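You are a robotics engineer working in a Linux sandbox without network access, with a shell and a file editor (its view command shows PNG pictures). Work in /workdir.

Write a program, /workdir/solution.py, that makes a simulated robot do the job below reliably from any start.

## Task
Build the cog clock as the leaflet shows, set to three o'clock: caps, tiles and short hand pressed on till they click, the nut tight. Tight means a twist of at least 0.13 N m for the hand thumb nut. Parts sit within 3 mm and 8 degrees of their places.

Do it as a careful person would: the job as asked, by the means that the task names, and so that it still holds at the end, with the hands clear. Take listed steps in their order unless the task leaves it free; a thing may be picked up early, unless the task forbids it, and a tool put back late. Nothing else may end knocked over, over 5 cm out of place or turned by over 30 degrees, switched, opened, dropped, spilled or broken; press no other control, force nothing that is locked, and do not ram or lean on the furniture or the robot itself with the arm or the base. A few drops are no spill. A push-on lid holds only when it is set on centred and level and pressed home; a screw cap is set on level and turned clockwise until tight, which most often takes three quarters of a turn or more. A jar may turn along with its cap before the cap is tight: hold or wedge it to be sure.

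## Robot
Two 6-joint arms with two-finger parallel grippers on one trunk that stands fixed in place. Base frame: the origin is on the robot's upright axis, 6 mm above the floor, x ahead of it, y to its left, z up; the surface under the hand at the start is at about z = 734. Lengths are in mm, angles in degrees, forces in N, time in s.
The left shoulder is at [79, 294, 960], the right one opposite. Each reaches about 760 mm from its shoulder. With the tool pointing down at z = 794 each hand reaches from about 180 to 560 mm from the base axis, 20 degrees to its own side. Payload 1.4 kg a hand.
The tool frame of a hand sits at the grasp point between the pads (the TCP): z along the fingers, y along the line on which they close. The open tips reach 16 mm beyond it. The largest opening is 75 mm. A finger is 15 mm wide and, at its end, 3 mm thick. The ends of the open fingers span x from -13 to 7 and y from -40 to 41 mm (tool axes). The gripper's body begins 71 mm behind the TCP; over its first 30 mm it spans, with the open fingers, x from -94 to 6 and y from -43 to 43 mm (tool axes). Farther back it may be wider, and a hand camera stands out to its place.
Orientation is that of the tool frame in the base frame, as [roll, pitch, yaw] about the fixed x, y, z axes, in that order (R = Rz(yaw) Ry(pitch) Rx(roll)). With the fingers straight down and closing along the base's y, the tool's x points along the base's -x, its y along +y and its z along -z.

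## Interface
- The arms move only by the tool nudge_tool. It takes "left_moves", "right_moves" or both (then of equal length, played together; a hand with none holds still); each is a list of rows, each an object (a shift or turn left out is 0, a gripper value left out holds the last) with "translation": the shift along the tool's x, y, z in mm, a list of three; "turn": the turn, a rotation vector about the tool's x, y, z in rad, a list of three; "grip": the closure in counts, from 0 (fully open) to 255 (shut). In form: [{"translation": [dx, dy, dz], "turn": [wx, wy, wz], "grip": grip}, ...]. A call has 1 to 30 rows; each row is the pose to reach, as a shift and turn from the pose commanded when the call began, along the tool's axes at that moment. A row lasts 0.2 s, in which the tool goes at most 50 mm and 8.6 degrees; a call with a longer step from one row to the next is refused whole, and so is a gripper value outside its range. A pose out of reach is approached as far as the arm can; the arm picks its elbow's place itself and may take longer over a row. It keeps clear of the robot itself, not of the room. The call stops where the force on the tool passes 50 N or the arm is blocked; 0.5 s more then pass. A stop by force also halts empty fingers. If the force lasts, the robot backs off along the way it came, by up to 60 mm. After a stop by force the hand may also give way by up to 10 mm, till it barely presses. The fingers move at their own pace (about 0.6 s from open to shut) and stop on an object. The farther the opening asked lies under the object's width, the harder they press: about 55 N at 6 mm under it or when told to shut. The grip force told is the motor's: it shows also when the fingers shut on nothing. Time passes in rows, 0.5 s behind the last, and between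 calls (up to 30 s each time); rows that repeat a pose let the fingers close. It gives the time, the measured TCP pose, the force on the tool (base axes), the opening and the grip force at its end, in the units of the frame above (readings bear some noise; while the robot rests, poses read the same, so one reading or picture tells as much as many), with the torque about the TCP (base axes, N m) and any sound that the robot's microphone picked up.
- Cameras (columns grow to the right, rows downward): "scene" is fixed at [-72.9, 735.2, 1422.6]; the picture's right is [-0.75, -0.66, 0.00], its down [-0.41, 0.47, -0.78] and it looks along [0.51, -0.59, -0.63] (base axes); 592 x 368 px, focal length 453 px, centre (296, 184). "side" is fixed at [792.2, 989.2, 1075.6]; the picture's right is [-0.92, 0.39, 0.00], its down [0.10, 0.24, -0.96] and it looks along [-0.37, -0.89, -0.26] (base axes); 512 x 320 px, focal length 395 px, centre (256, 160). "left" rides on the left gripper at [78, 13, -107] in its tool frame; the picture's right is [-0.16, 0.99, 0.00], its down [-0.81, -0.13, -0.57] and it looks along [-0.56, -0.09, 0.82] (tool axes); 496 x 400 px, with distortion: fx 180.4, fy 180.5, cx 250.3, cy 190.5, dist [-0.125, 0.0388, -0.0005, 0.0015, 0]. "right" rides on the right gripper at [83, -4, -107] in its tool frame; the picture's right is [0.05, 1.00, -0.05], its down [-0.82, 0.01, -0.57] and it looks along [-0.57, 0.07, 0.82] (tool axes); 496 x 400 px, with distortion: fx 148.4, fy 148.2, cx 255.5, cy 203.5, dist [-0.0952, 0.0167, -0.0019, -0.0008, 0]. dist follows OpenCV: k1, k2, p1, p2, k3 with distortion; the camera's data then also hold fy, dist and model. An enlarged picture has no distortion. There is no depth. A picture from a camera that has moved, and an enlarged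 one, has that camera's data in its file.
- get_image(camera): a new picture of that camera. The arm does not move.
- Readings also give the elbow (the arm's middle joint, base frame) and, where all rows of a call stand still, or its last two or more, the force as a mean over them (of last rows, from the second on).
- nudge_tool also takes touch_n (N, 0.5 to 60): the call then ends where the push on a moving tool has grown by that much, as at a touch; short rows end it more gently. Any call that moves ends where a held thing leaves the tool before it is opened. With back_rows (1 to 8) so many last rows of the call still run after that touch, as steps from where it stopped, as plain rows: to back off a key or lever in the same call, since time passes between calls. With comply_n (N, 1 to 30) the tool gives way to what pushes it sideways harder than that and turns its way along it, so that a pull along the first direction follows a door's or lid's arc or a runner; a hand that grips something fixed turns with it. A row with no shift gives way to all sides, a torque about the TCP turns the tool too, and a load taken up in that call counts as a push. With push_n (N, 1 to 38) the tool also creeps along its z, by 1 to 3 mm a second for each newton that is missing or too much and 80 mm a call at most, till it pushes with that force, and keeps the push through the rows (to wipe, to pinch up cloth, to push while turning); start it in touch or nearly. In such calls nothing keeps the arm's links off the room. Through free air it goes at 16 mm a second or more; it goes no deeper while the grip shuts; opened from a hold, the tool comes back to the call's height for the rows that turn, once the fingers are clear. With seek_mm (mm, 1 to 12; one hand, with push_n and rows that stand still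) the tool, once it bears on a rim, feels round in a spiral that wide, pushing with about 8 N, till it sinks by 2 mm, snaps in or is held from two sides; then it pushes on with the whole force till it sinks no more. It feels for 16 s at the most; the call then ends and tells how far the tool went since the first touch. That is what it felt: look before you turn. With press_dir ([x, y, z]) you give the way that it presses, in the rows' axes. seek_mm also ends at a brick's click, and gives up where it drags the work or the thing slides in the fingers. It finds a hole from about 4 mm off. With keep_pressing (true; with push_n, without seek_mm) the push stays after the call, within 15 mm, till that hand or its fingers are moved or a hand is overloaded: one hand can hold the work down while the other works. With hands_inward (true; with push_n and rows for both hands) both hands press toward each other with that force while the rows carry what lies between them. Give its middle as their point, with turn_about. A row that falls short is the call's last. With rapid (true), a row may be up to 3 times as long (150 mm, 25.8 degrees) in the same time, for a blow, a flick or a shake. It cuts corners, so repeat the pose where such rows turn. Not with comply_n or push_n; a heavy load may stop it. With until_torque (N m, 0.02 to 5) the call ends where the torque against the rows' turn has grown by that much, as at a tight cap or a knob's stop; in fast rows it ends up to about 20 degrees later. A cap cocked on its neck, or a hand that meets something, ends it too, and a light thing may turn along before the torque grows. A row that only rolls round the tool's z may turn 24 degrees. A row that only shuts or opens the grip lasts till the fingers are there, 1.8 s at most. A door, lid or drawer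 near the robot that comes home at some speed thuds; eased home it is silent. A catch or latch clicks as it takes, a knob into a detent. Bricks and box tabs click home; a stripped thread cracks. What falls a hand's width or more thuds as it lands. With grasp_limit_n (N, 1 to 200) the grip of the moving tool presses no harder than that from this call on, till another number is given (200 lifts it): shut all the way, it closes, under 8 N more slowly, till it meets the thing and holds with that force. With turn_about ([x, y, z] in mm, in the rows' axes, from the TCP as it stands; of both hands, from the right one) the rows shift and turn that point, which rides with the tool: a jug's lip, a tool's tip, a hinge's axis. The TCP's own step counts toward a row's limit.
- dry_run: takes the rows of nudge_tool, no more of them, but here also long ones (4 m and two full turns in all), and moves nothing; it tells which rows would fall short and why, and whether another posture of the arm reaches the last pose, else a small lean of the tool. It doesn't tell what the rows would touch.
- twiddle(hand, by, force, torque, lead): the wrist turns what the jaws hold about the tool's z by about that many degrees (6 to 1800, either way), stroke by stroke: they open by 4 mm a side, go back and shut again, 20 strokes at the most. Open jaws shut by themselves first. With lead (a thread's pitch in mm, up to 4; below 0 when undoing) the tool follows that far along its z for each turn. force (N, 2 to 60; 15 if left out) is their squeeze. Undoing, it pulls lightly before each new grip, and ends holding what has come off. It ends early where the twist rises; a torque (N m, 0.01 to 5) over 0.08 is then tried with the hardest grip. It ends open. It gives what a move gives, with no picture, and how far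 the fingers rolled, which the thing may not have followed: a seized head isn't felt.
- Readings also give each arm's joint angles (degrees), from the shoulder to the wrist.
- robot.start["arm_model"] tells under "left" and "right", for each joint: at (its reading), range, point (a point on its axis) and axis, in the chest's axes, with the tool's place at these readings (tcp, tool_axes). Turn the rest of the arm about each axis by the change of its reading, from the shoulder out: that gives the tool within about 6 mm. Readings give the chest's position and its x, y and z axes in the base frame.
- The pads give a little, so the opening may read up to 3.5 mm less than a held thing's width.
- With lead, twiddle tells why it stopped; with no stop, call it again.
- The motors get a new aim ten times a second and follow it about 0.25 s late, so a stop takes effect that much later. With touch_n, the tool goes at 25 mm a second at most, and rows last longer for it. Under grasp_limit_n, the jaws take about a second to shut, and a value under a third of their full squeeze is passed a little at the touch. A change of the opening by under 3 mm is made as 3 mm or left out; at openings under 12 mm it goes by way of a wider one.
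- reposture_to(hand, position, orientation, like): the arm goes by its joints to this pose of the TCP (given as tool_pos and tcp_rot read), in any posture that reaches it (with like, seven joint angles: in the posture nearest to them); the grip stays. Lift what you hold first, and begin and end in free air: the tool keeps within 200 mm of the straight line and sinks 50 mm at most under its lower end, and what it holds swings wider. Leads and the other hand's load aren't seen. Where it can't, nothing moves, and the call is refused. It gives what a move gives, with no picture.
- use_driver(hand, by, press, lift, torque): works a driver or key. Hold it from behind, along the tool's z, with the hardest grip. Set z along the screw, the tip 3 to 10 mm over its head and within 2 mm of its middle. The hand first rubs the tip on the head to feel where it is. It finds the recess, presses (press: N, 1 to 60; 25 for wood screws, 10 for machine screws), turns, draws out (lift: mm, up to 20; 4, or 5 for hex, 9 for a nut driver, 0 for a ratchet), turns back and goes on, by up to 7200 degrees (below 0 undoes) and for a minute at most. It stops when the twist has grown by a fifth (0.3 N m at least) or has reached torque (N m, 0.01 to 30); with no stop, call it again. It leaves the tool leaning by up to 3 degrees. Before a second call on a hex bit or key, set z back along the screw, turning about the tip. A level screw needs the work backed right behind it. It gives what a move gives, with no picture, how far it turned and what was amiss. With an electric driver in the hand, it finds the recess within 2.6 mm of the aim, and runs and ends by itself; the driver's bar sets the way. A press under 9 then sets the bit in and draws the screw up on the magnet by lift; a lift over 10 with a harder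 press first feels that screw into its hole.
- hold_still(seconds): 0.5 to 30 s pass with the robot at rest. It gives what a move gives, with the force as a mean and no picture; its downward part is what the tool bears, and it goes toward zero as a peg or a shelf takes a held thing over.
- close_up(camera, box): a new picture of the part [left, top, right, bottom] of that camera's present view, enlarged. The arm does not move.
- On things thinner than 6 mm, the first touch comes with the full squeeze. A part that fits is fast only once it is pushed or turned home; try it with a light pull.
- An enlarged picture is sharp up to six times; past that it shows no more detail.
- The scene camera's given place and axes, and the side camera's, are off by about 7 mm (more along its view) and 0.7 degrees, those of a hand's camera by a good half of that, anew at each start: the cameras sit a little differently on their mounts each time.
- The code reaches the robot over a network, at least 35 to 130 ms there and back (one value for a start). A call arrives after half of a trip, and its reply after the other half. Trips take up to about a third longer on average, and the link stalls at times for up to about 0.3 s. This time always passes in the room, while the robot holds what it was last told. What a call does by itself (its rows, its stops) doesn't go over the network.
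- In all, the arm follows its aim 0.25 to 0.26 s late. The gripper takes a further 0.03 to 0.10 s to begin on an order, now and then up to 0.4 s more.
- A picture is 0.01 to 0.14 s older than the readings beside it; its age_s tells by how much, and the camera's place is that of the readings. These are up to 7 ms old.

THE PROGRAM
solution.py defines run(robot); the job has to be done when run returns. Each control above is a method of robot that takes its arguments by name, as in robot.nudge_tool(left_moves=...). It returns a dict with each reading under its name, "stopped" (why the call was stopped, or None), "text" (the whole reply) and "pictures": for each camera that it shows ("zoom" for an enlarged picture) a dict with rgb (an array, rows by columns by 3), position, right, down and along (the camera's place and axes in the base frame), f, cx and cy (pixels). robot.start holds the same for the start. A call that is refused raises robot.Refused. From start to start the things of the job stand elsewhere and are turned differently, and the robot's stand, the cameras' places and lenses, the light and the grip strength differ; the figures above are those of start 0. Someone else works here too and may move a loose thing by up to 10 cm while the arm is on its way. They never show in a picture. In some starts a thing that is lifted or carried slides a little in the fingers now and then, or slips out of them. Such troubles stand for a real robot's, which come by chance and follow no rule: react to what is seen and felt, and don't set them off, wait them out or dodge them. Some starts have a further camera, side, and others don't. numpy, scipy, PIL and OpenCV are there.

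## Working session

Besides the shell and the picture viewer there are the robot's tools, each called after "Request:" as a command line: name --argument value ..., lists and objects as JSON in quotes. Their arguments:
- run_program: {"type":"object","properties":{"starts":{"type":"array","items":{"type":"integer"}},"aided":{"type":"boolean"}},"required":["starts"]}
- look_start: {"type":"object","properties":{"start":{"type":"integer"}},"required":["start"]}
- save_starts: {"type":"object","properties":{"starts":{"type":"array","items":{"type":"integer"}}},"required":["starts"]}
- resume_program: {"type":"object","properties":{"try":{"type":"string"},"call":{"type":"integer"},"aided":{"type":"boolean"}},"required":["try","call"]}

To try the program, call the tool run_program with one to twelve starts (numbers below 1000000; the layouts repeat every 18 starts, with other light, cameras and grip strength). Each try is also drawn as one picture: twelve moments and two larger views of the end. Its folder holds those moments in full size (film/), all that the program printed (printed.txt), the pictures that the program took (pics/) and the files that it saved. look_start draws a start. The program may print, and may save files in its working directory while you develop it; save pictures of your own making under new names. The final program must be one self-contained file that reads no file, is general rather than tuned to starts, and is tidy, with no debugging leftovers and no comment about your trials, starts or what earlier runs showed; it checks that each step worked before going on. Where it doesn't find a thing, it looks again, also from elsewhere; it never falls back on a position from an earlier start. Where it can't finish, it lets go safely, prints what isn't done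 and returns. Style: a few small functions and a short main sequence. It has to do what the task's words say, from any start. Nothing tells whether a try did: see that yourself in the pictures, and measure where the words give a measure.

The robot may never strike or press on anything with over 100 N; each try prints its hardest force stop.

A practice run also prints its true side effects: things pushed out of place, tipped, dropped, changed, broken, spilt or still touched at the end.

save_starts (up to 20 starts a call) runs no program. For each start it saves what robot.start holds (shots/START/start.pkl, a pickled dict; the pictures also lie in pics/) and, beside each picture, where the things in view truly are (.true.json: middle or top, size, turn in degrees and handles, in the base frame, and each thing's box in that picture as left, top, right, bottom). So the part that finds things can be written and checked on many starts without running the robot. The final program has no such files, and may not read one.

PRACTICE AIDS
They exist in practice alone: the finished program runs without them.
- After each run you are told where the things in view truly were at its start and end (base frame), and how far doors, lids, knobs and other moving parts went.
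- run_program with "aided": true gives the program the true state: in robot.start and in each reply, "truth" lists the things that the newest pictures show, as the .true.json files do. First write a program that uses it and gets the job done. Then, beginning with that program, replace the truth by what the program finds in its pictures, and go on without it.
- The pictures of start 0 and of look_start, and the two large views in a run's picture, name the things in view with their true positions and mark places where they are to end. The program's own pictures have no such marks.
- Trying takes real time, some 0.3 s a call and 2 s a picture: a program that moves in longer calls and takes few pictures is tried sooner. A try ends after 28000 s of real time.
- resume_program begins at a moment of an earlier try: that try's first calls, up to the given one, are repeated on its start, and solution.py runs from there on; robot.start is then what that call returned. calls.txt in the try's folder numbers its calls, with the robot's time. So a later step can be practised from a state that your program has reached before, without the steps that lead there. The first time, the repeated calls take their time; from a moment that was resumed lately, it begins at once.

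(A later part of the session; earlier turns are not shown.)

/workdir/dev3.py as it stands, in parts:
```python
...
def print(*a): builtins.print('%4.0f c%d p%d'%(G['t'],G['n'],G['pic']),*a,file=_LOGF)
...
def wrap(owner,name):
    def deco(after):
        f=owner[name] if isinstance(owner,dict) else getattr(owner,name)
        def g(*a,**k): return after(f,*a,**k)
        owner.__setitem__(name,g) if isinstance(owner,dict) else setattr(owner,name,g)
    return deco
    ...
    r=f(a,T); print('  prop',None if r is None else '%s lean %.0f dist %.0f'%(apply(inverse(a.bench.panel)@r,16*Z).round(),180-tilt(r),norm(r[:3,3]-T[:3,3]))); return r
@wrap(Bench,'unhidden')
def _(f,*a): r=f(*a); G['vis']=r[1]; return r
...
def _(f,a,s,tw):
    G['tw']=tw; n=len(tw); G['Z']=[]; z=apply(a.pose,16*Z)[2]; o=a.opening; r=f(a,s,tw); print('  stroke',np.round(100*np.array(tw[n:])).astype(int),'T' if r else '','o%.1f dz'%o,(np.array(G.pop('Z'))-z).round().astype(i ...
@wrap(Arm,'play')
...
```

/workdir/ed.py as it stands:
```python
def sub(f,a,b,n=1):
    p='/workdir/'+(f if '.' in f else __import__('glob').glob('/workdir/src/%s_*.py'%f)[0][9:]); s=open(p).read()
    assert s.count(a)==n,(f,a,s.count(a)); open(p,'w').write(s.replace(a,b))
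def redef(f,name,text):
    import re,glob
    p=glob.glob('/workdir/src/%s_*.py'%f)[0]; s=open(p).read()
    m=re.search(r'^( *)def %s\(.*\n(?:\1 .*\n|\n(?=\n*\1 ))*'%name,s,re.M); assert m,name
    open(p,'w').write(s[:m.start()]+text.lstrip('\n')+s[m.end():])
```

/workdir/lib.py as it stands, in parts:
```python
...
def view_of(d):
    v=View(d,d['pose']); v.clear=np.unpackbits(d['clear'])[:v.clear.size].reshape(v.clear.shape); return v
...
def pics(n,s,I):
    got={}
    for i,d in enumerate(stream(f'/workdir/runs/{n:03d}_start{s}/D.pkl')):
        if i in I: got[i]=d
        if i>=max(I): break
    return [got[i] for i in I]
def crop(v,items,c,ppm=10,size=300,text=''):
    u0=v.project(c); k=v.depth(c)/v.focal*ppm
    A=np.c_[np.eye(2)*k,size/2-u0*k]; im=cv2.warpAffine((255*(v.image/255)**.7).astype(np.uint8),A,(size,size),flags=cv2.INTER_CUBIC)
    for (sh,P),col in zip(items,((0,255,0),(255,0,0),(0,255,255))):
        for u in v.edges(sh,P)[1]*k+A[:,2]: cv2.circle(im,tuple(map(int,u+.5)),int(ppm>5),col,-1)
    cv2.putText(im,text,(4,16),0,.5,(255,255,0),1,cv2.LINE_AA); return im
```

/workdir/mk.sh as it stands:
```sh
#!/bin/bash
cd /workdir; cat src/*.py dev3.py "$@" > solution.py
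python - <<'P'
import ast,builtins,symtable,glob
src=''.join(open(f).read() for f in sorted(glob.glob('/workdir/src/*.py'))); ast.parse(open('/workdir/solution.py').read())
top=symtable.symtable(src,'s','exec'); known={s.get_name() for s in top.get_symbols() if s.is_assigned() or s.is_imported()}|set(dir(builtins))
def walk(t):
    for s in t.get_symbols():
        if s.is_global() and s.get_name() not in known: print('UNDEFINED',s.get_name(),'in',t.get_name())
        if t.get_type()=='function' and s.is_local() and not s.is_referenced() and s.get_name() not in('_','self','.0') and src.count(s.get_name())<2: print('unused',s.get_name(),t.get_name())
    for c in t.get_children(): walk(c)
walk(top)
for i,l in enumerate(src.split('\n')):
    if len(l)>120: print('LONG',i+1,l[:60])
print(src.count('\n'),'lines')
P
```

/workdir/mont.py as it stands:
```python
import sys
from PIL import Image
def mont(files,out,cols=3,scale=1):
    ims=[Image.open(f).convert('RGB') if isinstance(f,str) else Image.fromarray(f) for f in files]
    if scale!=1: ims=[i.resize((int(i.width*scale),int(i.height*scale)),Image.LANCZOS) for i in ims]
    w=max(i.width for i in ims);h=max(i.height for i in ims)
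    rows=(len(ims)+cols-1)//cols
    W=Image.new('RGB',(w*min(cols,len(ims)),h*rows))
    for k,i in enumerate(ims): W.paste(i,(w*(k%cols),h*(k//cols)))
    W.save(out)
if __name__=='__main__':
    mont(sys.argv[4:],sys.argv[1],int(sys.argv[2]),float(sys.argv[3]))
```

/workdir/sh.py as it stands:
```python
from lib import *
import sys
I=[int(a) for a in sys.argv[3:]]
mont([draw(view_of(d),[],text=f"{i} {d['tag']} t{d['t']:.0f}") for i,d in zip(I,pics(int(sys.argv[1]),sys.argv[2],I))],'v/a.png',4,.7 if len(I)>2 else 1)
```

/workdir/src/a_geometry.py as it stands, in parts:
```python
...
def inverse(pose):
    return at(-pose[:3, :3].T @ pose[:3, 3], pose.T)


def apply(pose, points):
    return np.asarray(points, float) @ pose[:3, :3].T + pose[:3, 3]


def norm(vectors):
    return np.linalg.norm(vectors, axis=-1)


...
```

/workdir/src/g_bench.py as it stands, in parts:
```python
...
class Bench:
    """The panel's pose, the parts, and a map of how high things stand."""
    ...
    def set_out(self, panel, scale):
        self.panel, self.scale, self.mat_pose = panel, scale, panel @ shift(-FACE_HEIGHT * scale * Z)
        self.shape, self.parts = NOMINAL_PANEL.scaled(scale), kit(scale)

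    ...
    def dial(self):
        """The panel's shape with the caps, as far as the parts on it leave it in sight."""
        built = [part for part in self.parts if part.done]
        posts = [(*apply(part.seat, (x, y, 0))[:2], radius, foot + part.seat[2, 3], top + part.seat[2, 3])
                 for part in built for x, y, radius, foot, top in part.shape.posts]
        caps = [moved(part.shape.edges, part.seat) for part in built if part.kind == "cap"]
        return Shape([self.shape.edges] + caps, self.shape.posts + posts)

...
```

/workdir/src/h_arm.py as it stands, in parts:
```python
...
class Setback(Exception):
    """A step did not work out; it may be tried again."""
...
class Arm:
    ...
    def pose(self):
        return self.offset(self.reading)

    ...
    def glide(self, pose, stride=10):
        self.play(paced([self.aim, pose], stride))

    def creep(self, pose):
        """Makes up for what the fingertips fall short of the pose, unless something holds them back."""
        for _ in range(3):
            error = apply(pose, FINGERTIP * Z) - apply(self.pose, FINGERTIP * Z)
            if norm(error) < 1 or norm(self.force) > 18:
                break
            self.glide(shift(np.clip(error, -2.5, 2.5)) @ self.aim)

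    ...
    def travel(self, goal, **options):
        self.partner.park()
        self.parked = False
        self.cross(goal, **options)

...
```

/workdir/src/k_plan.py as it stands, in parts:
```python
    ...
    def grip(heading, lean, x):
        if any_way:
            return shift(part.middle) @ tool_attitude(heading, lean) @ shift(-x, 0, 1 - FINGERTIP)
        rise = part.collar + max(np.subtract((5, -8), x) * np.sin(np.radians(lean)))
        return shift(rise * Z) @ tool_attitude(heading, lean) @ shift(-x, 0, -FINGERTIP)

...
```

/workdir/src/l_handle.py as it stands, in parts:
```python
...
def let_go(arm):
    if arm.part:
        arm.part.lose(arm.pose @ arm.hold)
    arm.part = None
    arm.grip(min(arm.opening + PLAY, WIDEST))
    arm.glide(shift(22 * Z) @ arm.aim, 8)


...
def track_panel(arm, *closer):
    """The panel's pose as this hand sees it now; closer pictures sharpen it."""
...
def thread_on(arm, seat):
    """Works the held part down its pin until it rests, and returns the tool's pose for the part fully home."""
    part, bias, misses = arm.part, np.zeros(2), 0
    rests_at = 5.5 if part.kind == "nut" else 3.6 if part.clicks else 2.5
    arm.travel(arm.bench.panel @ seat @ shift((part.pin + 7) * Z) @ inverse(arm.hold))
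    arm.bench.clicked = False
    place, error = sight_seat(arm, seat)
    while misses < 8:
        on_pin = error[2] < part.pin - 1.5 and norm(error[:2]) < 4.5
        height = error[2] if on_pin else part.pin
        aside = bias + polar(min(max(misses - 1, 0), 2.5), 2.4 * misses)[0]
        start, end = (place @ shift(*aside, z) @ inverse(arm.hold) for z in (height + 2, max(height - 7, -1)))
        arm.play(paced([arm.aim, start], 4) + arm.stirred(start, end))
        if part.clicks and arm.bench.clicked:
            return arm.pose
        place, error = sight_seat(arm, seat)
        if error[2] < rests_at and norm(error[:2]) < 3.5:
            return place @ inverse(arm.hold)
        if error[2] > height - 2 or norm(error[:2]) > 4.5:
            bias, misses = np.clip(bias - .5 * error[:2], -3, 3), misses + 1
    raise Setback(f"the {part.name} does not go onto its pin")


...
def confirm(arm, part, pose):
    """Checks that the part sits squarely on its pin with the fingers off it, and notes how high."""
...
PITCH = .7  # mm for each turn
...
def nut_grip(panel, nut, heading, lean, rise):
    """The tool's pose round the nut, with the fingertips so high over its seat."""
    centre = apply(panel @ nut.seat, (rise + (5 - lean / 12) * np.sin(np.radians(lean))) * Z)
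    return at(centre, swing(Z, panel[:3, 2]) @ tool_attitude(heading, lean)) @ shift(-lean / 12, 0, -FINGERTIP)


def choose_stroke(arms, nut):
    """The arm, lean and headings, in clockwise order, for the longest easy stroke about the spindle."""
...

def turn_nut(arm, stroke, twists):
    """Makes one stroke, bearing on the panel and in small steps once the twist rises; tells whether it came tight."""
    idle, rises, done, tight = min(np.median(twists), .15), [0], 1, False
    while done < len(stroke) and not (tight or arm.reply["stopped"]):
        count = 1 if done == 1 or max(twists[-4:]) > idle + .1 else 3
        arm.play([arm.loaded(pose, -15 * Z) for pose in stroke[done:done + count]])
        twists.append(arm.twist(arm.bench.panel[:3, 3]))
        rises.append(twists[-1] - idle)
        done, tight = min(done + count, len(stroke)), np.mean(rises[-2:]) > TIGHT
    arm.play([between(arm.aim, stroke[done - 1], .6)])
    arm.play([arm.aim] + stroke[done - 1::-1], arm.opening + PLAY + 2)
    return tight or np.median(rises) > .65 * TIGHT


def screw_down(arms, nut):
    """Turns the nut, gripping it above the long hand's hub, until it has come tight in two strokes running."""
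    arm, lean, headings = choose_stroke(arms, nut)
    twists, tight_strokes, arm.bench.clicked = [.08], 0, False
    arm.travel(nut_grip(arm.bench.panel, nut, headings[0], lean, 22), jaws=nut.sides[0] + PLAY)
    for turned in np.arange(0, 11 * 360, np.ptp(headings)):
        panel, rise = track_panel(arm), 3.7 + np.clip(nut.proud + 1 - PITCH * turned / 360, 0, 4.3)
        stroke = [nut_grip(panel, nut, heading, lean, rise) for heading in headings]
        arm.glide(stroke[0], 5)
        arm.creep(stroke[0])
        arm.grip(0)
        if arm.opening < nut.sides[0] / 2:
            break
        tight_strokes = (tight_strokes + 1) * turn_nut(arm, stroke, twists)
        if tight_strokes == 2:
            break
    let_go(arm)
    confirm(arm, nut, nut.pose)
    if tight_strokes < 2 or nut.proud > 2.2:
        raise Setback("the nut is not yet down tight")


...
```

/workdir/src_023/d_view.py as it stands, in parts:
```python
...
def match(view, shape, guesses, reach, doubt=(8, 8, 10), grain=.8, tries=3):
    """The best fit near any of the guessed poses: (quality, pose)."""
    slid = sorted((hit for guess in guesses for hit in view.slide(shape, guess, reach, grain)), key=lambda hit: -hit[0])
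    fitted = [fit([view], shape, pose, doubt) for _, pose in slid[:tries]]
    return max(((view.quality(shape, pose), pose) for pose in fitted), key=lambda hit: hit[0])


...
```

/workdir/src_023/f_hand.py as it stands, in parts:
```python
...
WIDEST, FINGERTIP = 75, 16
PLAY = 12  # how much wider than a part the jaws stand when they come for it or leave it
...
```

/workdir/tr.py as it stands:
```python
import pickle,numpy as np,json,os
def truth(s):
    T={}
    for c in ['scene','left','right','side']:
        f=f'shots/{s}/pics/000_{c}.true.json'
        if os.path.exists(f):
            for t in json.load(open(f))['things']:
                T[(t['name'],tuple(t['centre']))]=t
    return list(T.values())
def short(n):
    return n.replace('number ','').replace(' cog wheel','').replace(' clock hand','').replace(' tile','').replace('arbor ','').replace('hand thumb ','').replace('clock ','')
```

```bash
cd /workdir && cut -c1-170 runs/028_start15/log.txt | grep -v "  id \|seatcost\|  held"
```

```text
   0 c382 p-1 PART tile XII
   0 c382 p-1  plan left lean 35/35 j4 76 direct cost 2.3
 544 c389 p0   creep [-1.   0.3  0.8] 3 [-0.9  0.9 -2.3] F [ 2.8 -4.8  2.7]
 551 c395 p3   seat 0.48 0.41 [-1.1 -1.8 13.6  0.3  0.9  0.8] F [ 0.  -1.6  2.5]
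 555 c398 p5   seat 0.00 0.38 [0.6 1.3 4.4 0.2 0.  0.2] F [-0.2 -0.9  6.7]
 559 c401 p7   seat 0.00 0.39 [ 0.   1.1  4.1  0.8 -0.1  0.3] F [ 3.9 -2.   7. ]
 563 c404 p9   seat 0.00 0.39 [-0.   1.   1.2  0.4 -0.3  0.2] F [-8.7  3.8  2.1]
 563 c404 p9   prop [ 69. -69.   1.] lean 28 dist 175
 573 c409 p9   creep [ 0.6 -1.3  3.8] 3 [-0.9  1.1  1.5] F [-5.8 -4.4  7.5]
 575 c411 p9    ! nudge_tool heard: snap
 576 c412 p9   press [15, 23] clicked
 585 c417 p11   confirm 0.00 [0. 0. 0.] tilt 0 yaw -0.1
 588 c420 p13   confirm 0.67 [-0.  -0.3  0.1] tilt 0 yaw -0.3
 588 c420 p13 PART short hand
 588 c420 p13  plan right lean 10/10 j4 100 STAGED cost 5.3
 600 c425 p14   creep [0.2 1.1 0.3] 1 [ 0.2 -0.1 -0.2] F [1.6 1.  1.2]
 612 c432 p15  set down short hand [405.  -27.7 754. ]
 612 c432 p15  plan left lean 15/15 j4 70 direct cost 0.6
 626 c437 p16   creep [0.4 1.7 1.6] 1 [-0.3  0.7 -0.4] F [-5.8  4.2  3. ]
 633 c443 p19   seat 0.36 0.45 [-1.5 -1.2 29.6 -0.8  0.2 -0.3] F [-1.5  0.8 -0.1]
 638 c446 p21   seat 0.39 0.43 [-2.   0.1 17.8 -0.3  0.5 -0. ] F [ 1.8 -0.1  0.8]
 642 c449 p23   seat 0.45 0.43 [-1.4 -0.6 10.  -0.   0.4  0.1] F [ 3.5 -0.3 -0.2]
 645 c452 p25   seat 0.28 0.43 [-0.2 -0.7  1.7  0.   0.3  0.2] F [ 7.7 -4.9  2.8]
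 649 c454 p25    ! nudge_tool heard: snap
 650 c455 p25   press [13, 20] clicked
 653 c459 p27   confirm 0.43 [-0.2  0.2 -0.3] tilt 1 yaw 0.3
 653 c459 p27 PART long hand
 653 c459 p27  plan right lean 15/15 j4 63 STAGED cost 1.4
 667 c465 p28   creep [0.2 0.8 1.3] 2 [ 0.4 -0.2  0.8] F [ 1.4 -0.2  7.3]
 678 c472 p29  set down long hand [403.8 -68.  753.3]
 678 c472 p29  plan left lean 15/15 j4 66 direct cost 0.2
 694 c479 p30   creep [-1.   0.9  2.1] 3 [-0.7  1.6  0.7] F [-5.9  7.2 12.4]
 700 c485 p33   seat 0.31 0.43 [-0.9  3.9 23.3  0.5  1.4  1. ] F [ 2.4 -1.8  1.2]
 705 c488 p35   seat 0.34 0.43 [ 1.  -1.6 10.5  0.1  0.3  0. ] F [-5.3  3.   0.7]
 709 c491 p37   seat 0.29 0.43 [ 1.6 -1.6  4.2 -0.  -0.2 -0.1] F [ 6.6 -3.9  5.3]
 713 c494 p39   seat 0.30 0.44 [ 1.3 -2.6  4.1 -0.3 -0.6 -0.2] F [ 5.4 -2.4  7.1]
 718 c497 p41   seat 0.26 0.43 [ 1.8 -1.3  4.2 -0.5 -0.8 -0.1] F [ 4.9 -2.7  7.8]
 722 c500 p43   seat 0.29 0.43 [ 1.4 -1.5  4.4 -0.5 -0.5 -0.1] F [ 0.3 -0.2  5.5]
 726 c503 p45   seat 0.28 0.43 [ 1.6 -1.3  4.3 -1.5 -0.6 -0.1] F [-5.7  2.3  6.2]
 730 c506 p47   seat 0.23 0.42 [ 1.7 -1.8  4.4 -1.1 -1.7  0.1] F [ 5.8 -3.3  9.1]
 735 c509 p49   seat 0.23 0.43 [ 1.2 -1.6  4.1 -0.8 -0.6 -0. ] F [ 6.2 -3.2  7.7]
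 739 c512 p51   seat 0.24 0.43 [ 1.5 -1.9  4.4 -1.8 -0.9 -0.1] F [-6.9  2.7  3.4]
 744 c515 p53   seat 0.25 0.43 [ 1.3 -1.6  4.3 -0.7 -0.9 -0. ] F [-7.5  3.2  4.4]
 744 c515 p53 Trying again: the long hand does not go onto its pin.
 753 c519 p53  set down long hand [447.6 311.3 753.7]
 753 c519 p53  plan left lean 15/15 j4 109 direct cost 0.2
 758 c523 p54   creep [-1.1  0.2 -0.3] 1 [-0.7 -0.  -0.6] F [-2.1 -0.2  1.7]
 765 c529 p57   seat 0.19 0.43 [-0.9  2.1 24.5  0.1  0.6  0.7] F [ 0.9 -0.8  2.5]
 769 c532 p59   seat 0.21 0.44 [ 1.4  1.  14.4 -0.2 -0.4  0.4] F [ 1.9 -0.7  9.3]
 774 c535 p61   seat 0.19 0.42 [-1.7  0.2  8.3 -0.   0.4  0.3] F [0.6 0.4 1.7]
 778 c538 p63   seat 0.16 0.44 [-0.1 -0.1  0.5  0.  -0.3  0.2] F [ 4.4 -3.1  1.2]
 782 c542 p65   confirm 0.31 [ 0.7 -0.4  1.6] tilt 11 yaw -0.2
 782 c542 p65 PART nut
 782 c542 p65  plan left lean 20/20 j4 58 direct cost 3.7
 791 c548 p66   creep [-0.1  1.6  2. ] 3 [ 0.2 -0.2 -1.6] F [ 4.6 -6.6  2.5]
 797 c554 p69   seat 0.39 0.40 [-1.6  3.4 12.7  0.8  0.4 -0.7] F [ 5.5 -1.5  1. ]
 801 c557 p71   seat 0.43 0.42 [-0.4  0.7  5.1  0.4  0.2 -0.3] F [ 0.9 -0.5  7.9]
 805 c561 p73   confirm 0.45 [0.3 0.5 4.3] tilt 0 
 826 c576 p74   stroke [7 4 7 6 4 6]  o14.4 dz [-3 -3 -3 -3 -3 -4 -2 -1] [-0.3  0.4 -0.1]
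 844 c590 p75   stroke [ 8 11  5 10 13  6]  o14.4 dz [-3 -3 -3 -3 -3 -3 -2  6] [1.5 0.1 1. ]
 844 c591 p76   panel 0.39 [-2.1 -4.3  0. ]
 852 c600 p78   confirm 0.46 [0.6 1.2 4.2] tilt 0 
 852 c600 p78 Trying again: the nut is not yet down tight.
 874 c615 p79   stroke [ 6  7 10  6  7  5]  o14.8 dz [-3 -3 -3 -3 -3 -3 -2  1] [-1.3  1.3 -0.1]
 891 c629 p80   stroke [12  3  3  3 10  8]  o14.1 dz [-2 -3 -3 -3 -3 -3 -1  4] [ 0.8 -1.8  1. ]
 907 c641 p81   stroke [ 8 10 10  7  4  8]  o14.8 dz [-3 -4 -3 -3 -4 -4 -2  1] [-0.5 -1.   0. ]
 924 c655 p82   stroke [11 10  7 13  9 10]  o14.1 dz [-3 -3 -3 -3 -3 -3 -2  2] [-0.8 -2.9  1. ]
 942 c669 p83   stroke [ 8  9  4 10  9 10]  o14.8 dz [-3 -3 -3 -3 -3 -4 -2  3] [-2.3 -2.7  0.7]
 950 c679 p86   confirm 0.47 [0.7 1.4 2.9] tilt 0 
 950 c679 p86 Trying again: the nut is not yet down tight.
 970 c692 p87   stroke [4 9 7 5 9 9]  o14.4 dz [-2 -3 -3 -3 -3 -3 -1  3] [-3.8 -0.9 -0.2]
 985 c703 p88   stroke [10  9  3  5 11  7]  o14.8 dz [-3 -3 -3 -3 -4 -4 -2  2] [-3.7 -2.8  0.2]
1002 c717 p89   stroke [ 7 10  3  8 14 11]  o14.4 dz [-3 -3 -3 -3 -3 -3 -2  6] [-4.6 -3.8  0.7]
1010 c727 p92   confirm 0.45 [0.1 0.4 1.8] tilt 0 
1010 c727 p92 Trying again: the nut is not yet down tight.
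1032 c742 p93   stroke [ 6  8  6  7  7 11]  o14.4 dz [-3 -4 -4 -4 -4 -4 -2  1] [-8.3 -1.4  0.2]
1049 c756 p94   stroke [13  8  9 11  7  9]  o14.8 dz [-3 -3 -3 -4 -4 -4 -2  2] [-6.3 -4.3  1.1]
1067 c770 p95   stroke [ 9  8  7 13 12  4]  o14.4 dz [-3 -3 -3 -3 -3 -3 -2  5] [-7.2 -4.4  0.4]
1074 c779 p97   panel 0.19 [-2.2  2.1 -0.7]
1074 c780 p98   confirm 0.45 [0.6 1.1 1.7] tilt 0 
1074 c780 p98 Trying again: the nut is not yet down tight.
1101 c795 p99   stroke [ 7 13  9 11 10  5]  o14.4 dz [-3 -3 -3 -3 -3 -3 -2  6] [-10.   -2.6  -0. ]
1101 c796 p100   panel 0.41 [ 0.1 -4.3  0.7]
1118 c809 p100   stroke [ 8  6  8  8 13 10]  o14.8 dz [-2 -3 -3 -3 -3 -4 -2  4] [-10.   -6.8   0.6]
1126 c819 p103   confirm 0.45 [0.6 1.2 1. ] tilt 0 
1126 c819 p103 Trying again: the nut is not yet down tight.
1126 c819 p103 Traceback (most recent call last):
  File "solution.py", line 1718, in run
    try: (M.get('main') or _run)(Counting(robot))
         ~~~~~~~~~~~~~~~~~~~~~~~^^^^^^^^^^^^^^^^^
  File "solution.py", line 1741, in main
    tighten(arms,b.parts[-1]); withdraw(arms)
    ~~~~~~~^^^^^^^^^^^^^^^^^^
  File "solution.py", line 1634, in g
    def g(*a,**k): return after(f,*a,**k)
                          ~~~~~^^^^^^^^^^
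  File "solution.py", line 1706, in _
    def _(f,arms,p): snap('tighten'); G['p0']=arms[0].bench.panel; f(arms,p); t=100*np.array(G['tw']); print('TIGHT',len(t),'base %.0f sd %.1f'%(np.median(t),t[:50].std()
                                                                   ~^^^^^^^^
  File "solution.py", line 1577, in tighten
    raise Setback("the nut could not be screwed down")
<run_path>.Setback: the nut could not be screwed down

1126 c819 p103 END real 1066 s, in calls 1021, cpu 47 rss 153 panel moved [-18.2 -10.5   0.2]
```

```bash
cd /workdir && grep -n "  held" runs/028_start15/log.txt | sed -n '6,20p' | cut -c1-120; python sh.py 28 15 31 34 36 48 75 76 99 101
```

```text
30: 628 c440 p17   held 0.30 0.34 vis 1.0 open 15.2 [-0.3 -0.2 -0.3  1.1 -0.3 -4.1]
43: 669 c468 p29   held 0.46 vis 1.0 open 15.6 [-0.   0.2 -0.1 -0.7  0.8 -0.9]
49: 696 c482 p31   held 0.31 0.31 vis 1.0 open 16.0 [ 1.  -0.4  0.7  0.3  0.6 -0.3]
67: 761 c526 p55   held 0.25 0.25 vis 1.0 open 16.0 [-0.1  0.1 -0.  -0.5  0.8 -0.1]
69: 765 c528 p56   held 0.19 0.19 vis 1.0 open 16.0 [-0.  -0.1  0.   0.1  0.3 -0.1]
72: 774 c534 p60   held 0.19 0.15 vis 1.0 open 16.0 [-0.  -0.   0.  -0.1 -0.  -0.1]
74: 778 c537 p62   held 0.16 0.19 vis 1.0 open 16.0 [-0.  -0.1 -0.  -0.  -0.2 -0. ]
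81: 793 c551 p67   held 0.50 vis 1.0 open 14.8 [-0.2 -0.1 -0.2  0.1 -0.1  0. ]
```

View /workdir/v/a.png

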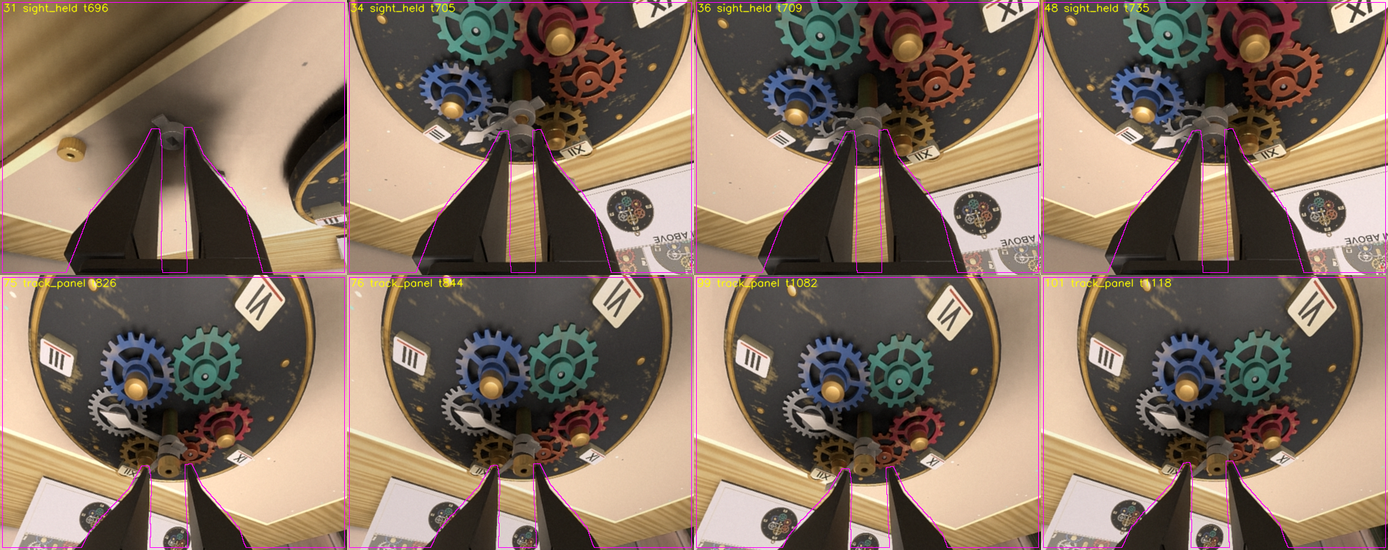

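```bash
cd /workdir && cat lib.py | head -60
```

```text
import glob
for _f in sorted(glob.glob('/workdir/src/*.py')): exec(compile(open(_f).read(),_f,'exec'))
import pickle
from mont import mont
from tr import truth,short
np.set_printoptions(suppress=True,linewidth=170,precision=2)
def draw(v,items,k=1,text=''):
    im=cv2.resize(v.image.astype(np.uint8),None,fx=k,fy=k,interpolation=cv2.INTER_CUBIC)
    m=cv2.resize(v.clear,None,fx=k,fy=k,interpolation=cv2.INTER_NEAREST); im[(m>0)&(cv2.erode(m,np.ones((3,3)))==0)]=(255,0,255)
    for sh,T in items:
        for u in (v.edges(sh,T)[1]+.5)*k: im[int(u[1]):int(u[1])+1+(k>1),int(u[0]):int(u[0])+1+(k>1)]=(0,255,0)
    cv2.putText(im,text,(4,16),0,.5,(255,255,0),1,cv2.LINE_AA)
    return im
def view_of(d):
    v=View(d,d['pose']); v.clear=np.unpackbits(d['clear'])[:v.clear.size].reshape(v.clear.shape); return v
def pv(T): return np.r_[T[:3,3],turn_of(T)]
def load(n,s='*'): return pickle.load(open(glob.glob(f'/workdir/runs/{n:03d}_start{s}/D.pkl')[0],'rb'))
def refit(obs,par,keys,reaches=(8,6,6,4,4,3,3,3,2,2,2)):
    """obs: list of [view, maker(par)->Shape, pose]; fits par[keys] and all poses"""
    for reach in reaches:
        m=len(keys); n=m+6*len(obs); H=np.diag([1.]*m+[.05]*(n-m)); b=np.zeros(n); st=[]
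        for g,(v,mk,P) in enumerate(obs):
            sh=mk(par); off,w,sl=v.offsets(sh,P,reach); pts=v.edges(sh,P)[0]
            idx=norm(apply(P,sh.edges[:,:3])[None]-pts[:,None]).argmin(1); J=np.zeros((len(pts),n))
            for j,k in enumerate(keys):
                e2=mk({**par,k:par[k]+1e-5}).edges
                if len(e2)==len(sh.edges): J[:,j]=((e2-sh.edges)[idx,:3]@P[:3,:3].T*sl[:,3:]).sum(1)/1e-5
            J[:,m+6*g:][:,:6]=sl; H+=J.T@(J*w[:,None]); b+=J.T@(w*off); st.append(np.median(abs(off)))
        x=np.linalg.solve(H,b)
        for j,k in enumerate(keys): par[k]+=x[j]
        for g,o in enumerate(obs): y=x[m+6*g:]; o[2]=at(o[2][:3,3]+y[3:6],turn(y[:3])@o[2])
    print({k:round(float(v),2) for k,v in par.items()},np.array(st)); return par
def stream(path):
    with open(path,'rb') as f:
        while f.peek(1):
            try: yield pickle.load(f)
            except Exception: return
def pics(n,s,I):
    got={}
    for i,d in enumerate(stream(f'/workdir/runs/{n:03d}_start{s}/D.pkl')):
        if i in I: got[i]=d
        if i>=max(I): break
    return [got[i] for i in I]
def crop(v,items,c,ppm=10,size=300,text=''):
    u0=v.project(c); k=v.depth(c)/v.focal*ppm
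    A=np.c_[np.eye(2)*k,size/2-u0*k]; im=cv2.warpAffine((255*(v.image/255)**.7).astype(np.uint8),A,(size,size),flags=cv2.INTER_CUBIC)
    for (sh,P),col in zip(items,((0,255,0),(255,0,0),(0,255,255))):
        for u in v.edges(sh,P)[1]*k+A[:,2]: cv2.circle(im,tuple(map(int,u+.5)),int(ppm>5),col,-1)
    cv2.putText(im,text,(4,16),0,.5,(255,255,0),1,cv2.LINE_AA); return im
```

```bash
cd /workdir && cat > an24.py <<'E'
from lib import *
D=pics(28,15,[34,35,36,37,48,49,62,63])
ims=[]
for d,e in zip(D[::2],D[1::2]):
    b=Bench(); b.set_out(d['panel'],d['scale'])
    for p,x in zip(b.parts,d['done']): p.done=x
    part=[p for p in b.parts if p.name==d['part']][0]
    v,w=view_of(d),view_of(e); P=match(w,b.dial(),[b.panel],10,(1.5,1.5,4))[1]; H=v.pose@inverse(inverse(e['tool'])@w.pose)@e['hold']
    c=apply(H,part.middle)
    ims+=[crop(v,[],c,7,340),crop(v,[(part.shape,H),(b.parts[-3].shape,P@b.parts[-3].seat)],c,7,340)]
mont(ims[::2]+ims[1::2],'v/a.png',4,1)
E
python an24.py
```

```text
(no output)
```

View /workdir/v/a.png

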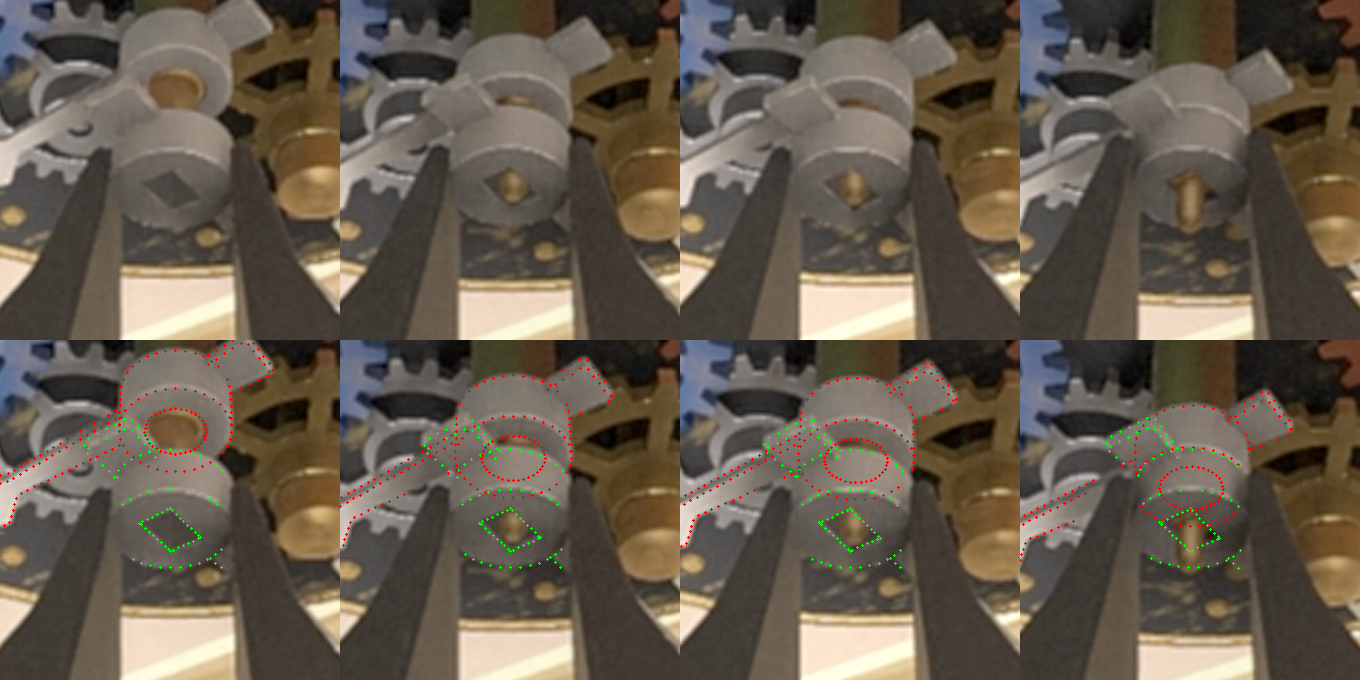

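```bash
cd /workdir && cat > e29.py <<'E'
from ed import *
sub('l','''            bias, misses = np.clip(bias - .5 * error[:2], -3, 3), misses + 1
''','''            bias = .5 * error[:2] if height < part.pin - 4 else np.clip(bias - .5 * error[:2], -3, 3)
            misses += 1
''')
sub('l','''def turn_nut(arm, stroke, twists):''','''def ready_stroke(arm, nut, origin, headings, lean, rise):
    """Steers the open fingers round the nut, a little aside if the panel has wandered, and returns a stroke's poses."""
    for look in range(3):
        panel = track_panel(arm)
        stroke = np.array([nut_grip(panel, nut, heading, lean, rise) for heading in headings])
        across = stroke[0, :3, 1]
        stroke[:, :3, 3] += across * np.clip(.25 * (origin - panel)[:3, 3] @ across, -2, 2)
        if norm(apply(arm.pose - stroke[0], FINGERTIP * Z)) < 1.5:
            break
        if look == 0:
            arm.glide(stroke[0], 5)
        arm.creep(stroke[0])
    return stroke


def turn_nut(arm, stroke, twists):''')
sub('l','[arm.aim] + stroke[done - 1::-1]','[arm.aim, *stroke[done - 1::-1]]')
redef('l','screw_down','''
def screw_down(arms, nut):
    """Turns the nut, gripping it above the long hand's hub, until it has come tight in two strokes running."""
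    arm, lean, headings = choose_stroke(arms, nut)
    twists, outcomes, misses, arm.bench.clicked = [.08], [], 0, False
    arm.travel(nut_grip(arm.bench.panel, nut, headings[0], lean, 22), jaws=nut.sides[0] + PLAY)
    origin = track_panel(arm)
    while sum(outcomes[-2:]) < 2 and misses < 4 and (turns := len(outcomes) * np.ptp(headings) / 360) < 10:
        rise = 3 + .85 * np.clip(nut.proud + .3 - PITCH * turns, 0, 4) - .4 * misses
        stroke = ready_stroke(arm, nut, origin, headings, lean, rise)
        arm.grip(0)
        if arm.opening > nut.sides[0] / 2:
            outcomes.append(turn_nut(arm, stroke, twists))
        else:
            misses += 1
            arm.grip(nut.sides[0] + PLAY)
    let_go(arm)
    confirm(arm, nut, nut.pose)
    if sum(outcomes[-2:]) < 2 or nut.proud > 2.2:
        raise Setback("the nut is not yet down tight")
''')
sub('dev3.py',"""@wrap(Bench,'unhidden')""","""@wrap(M,'ready_stroke')
def _(f,a,*x):
    if G.pop('rs',None): print('  MISS',G['rs0'])
    n=G['n']; s=f(a,*x); G['rs']=G['rs0']='r%.1f n%d %s'%(x[-1],G['n']-n,apply(a.pose-s[0],16*Z)); return s
@wrap(Bench,'unhidden')""")
sub('dev3.py',"""'o%.1f dz'%o,(np.array(G.pop('Z'))-z).round().astype(int),""","""'o%.1f dz%.0f'%(o,max(G.pop('Z')[:-2])-z),G.pop('rs'),""")
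E
python e29.py && ./mk.sh && python -V
```

```text
1622 lines
Python 3.13.15
```

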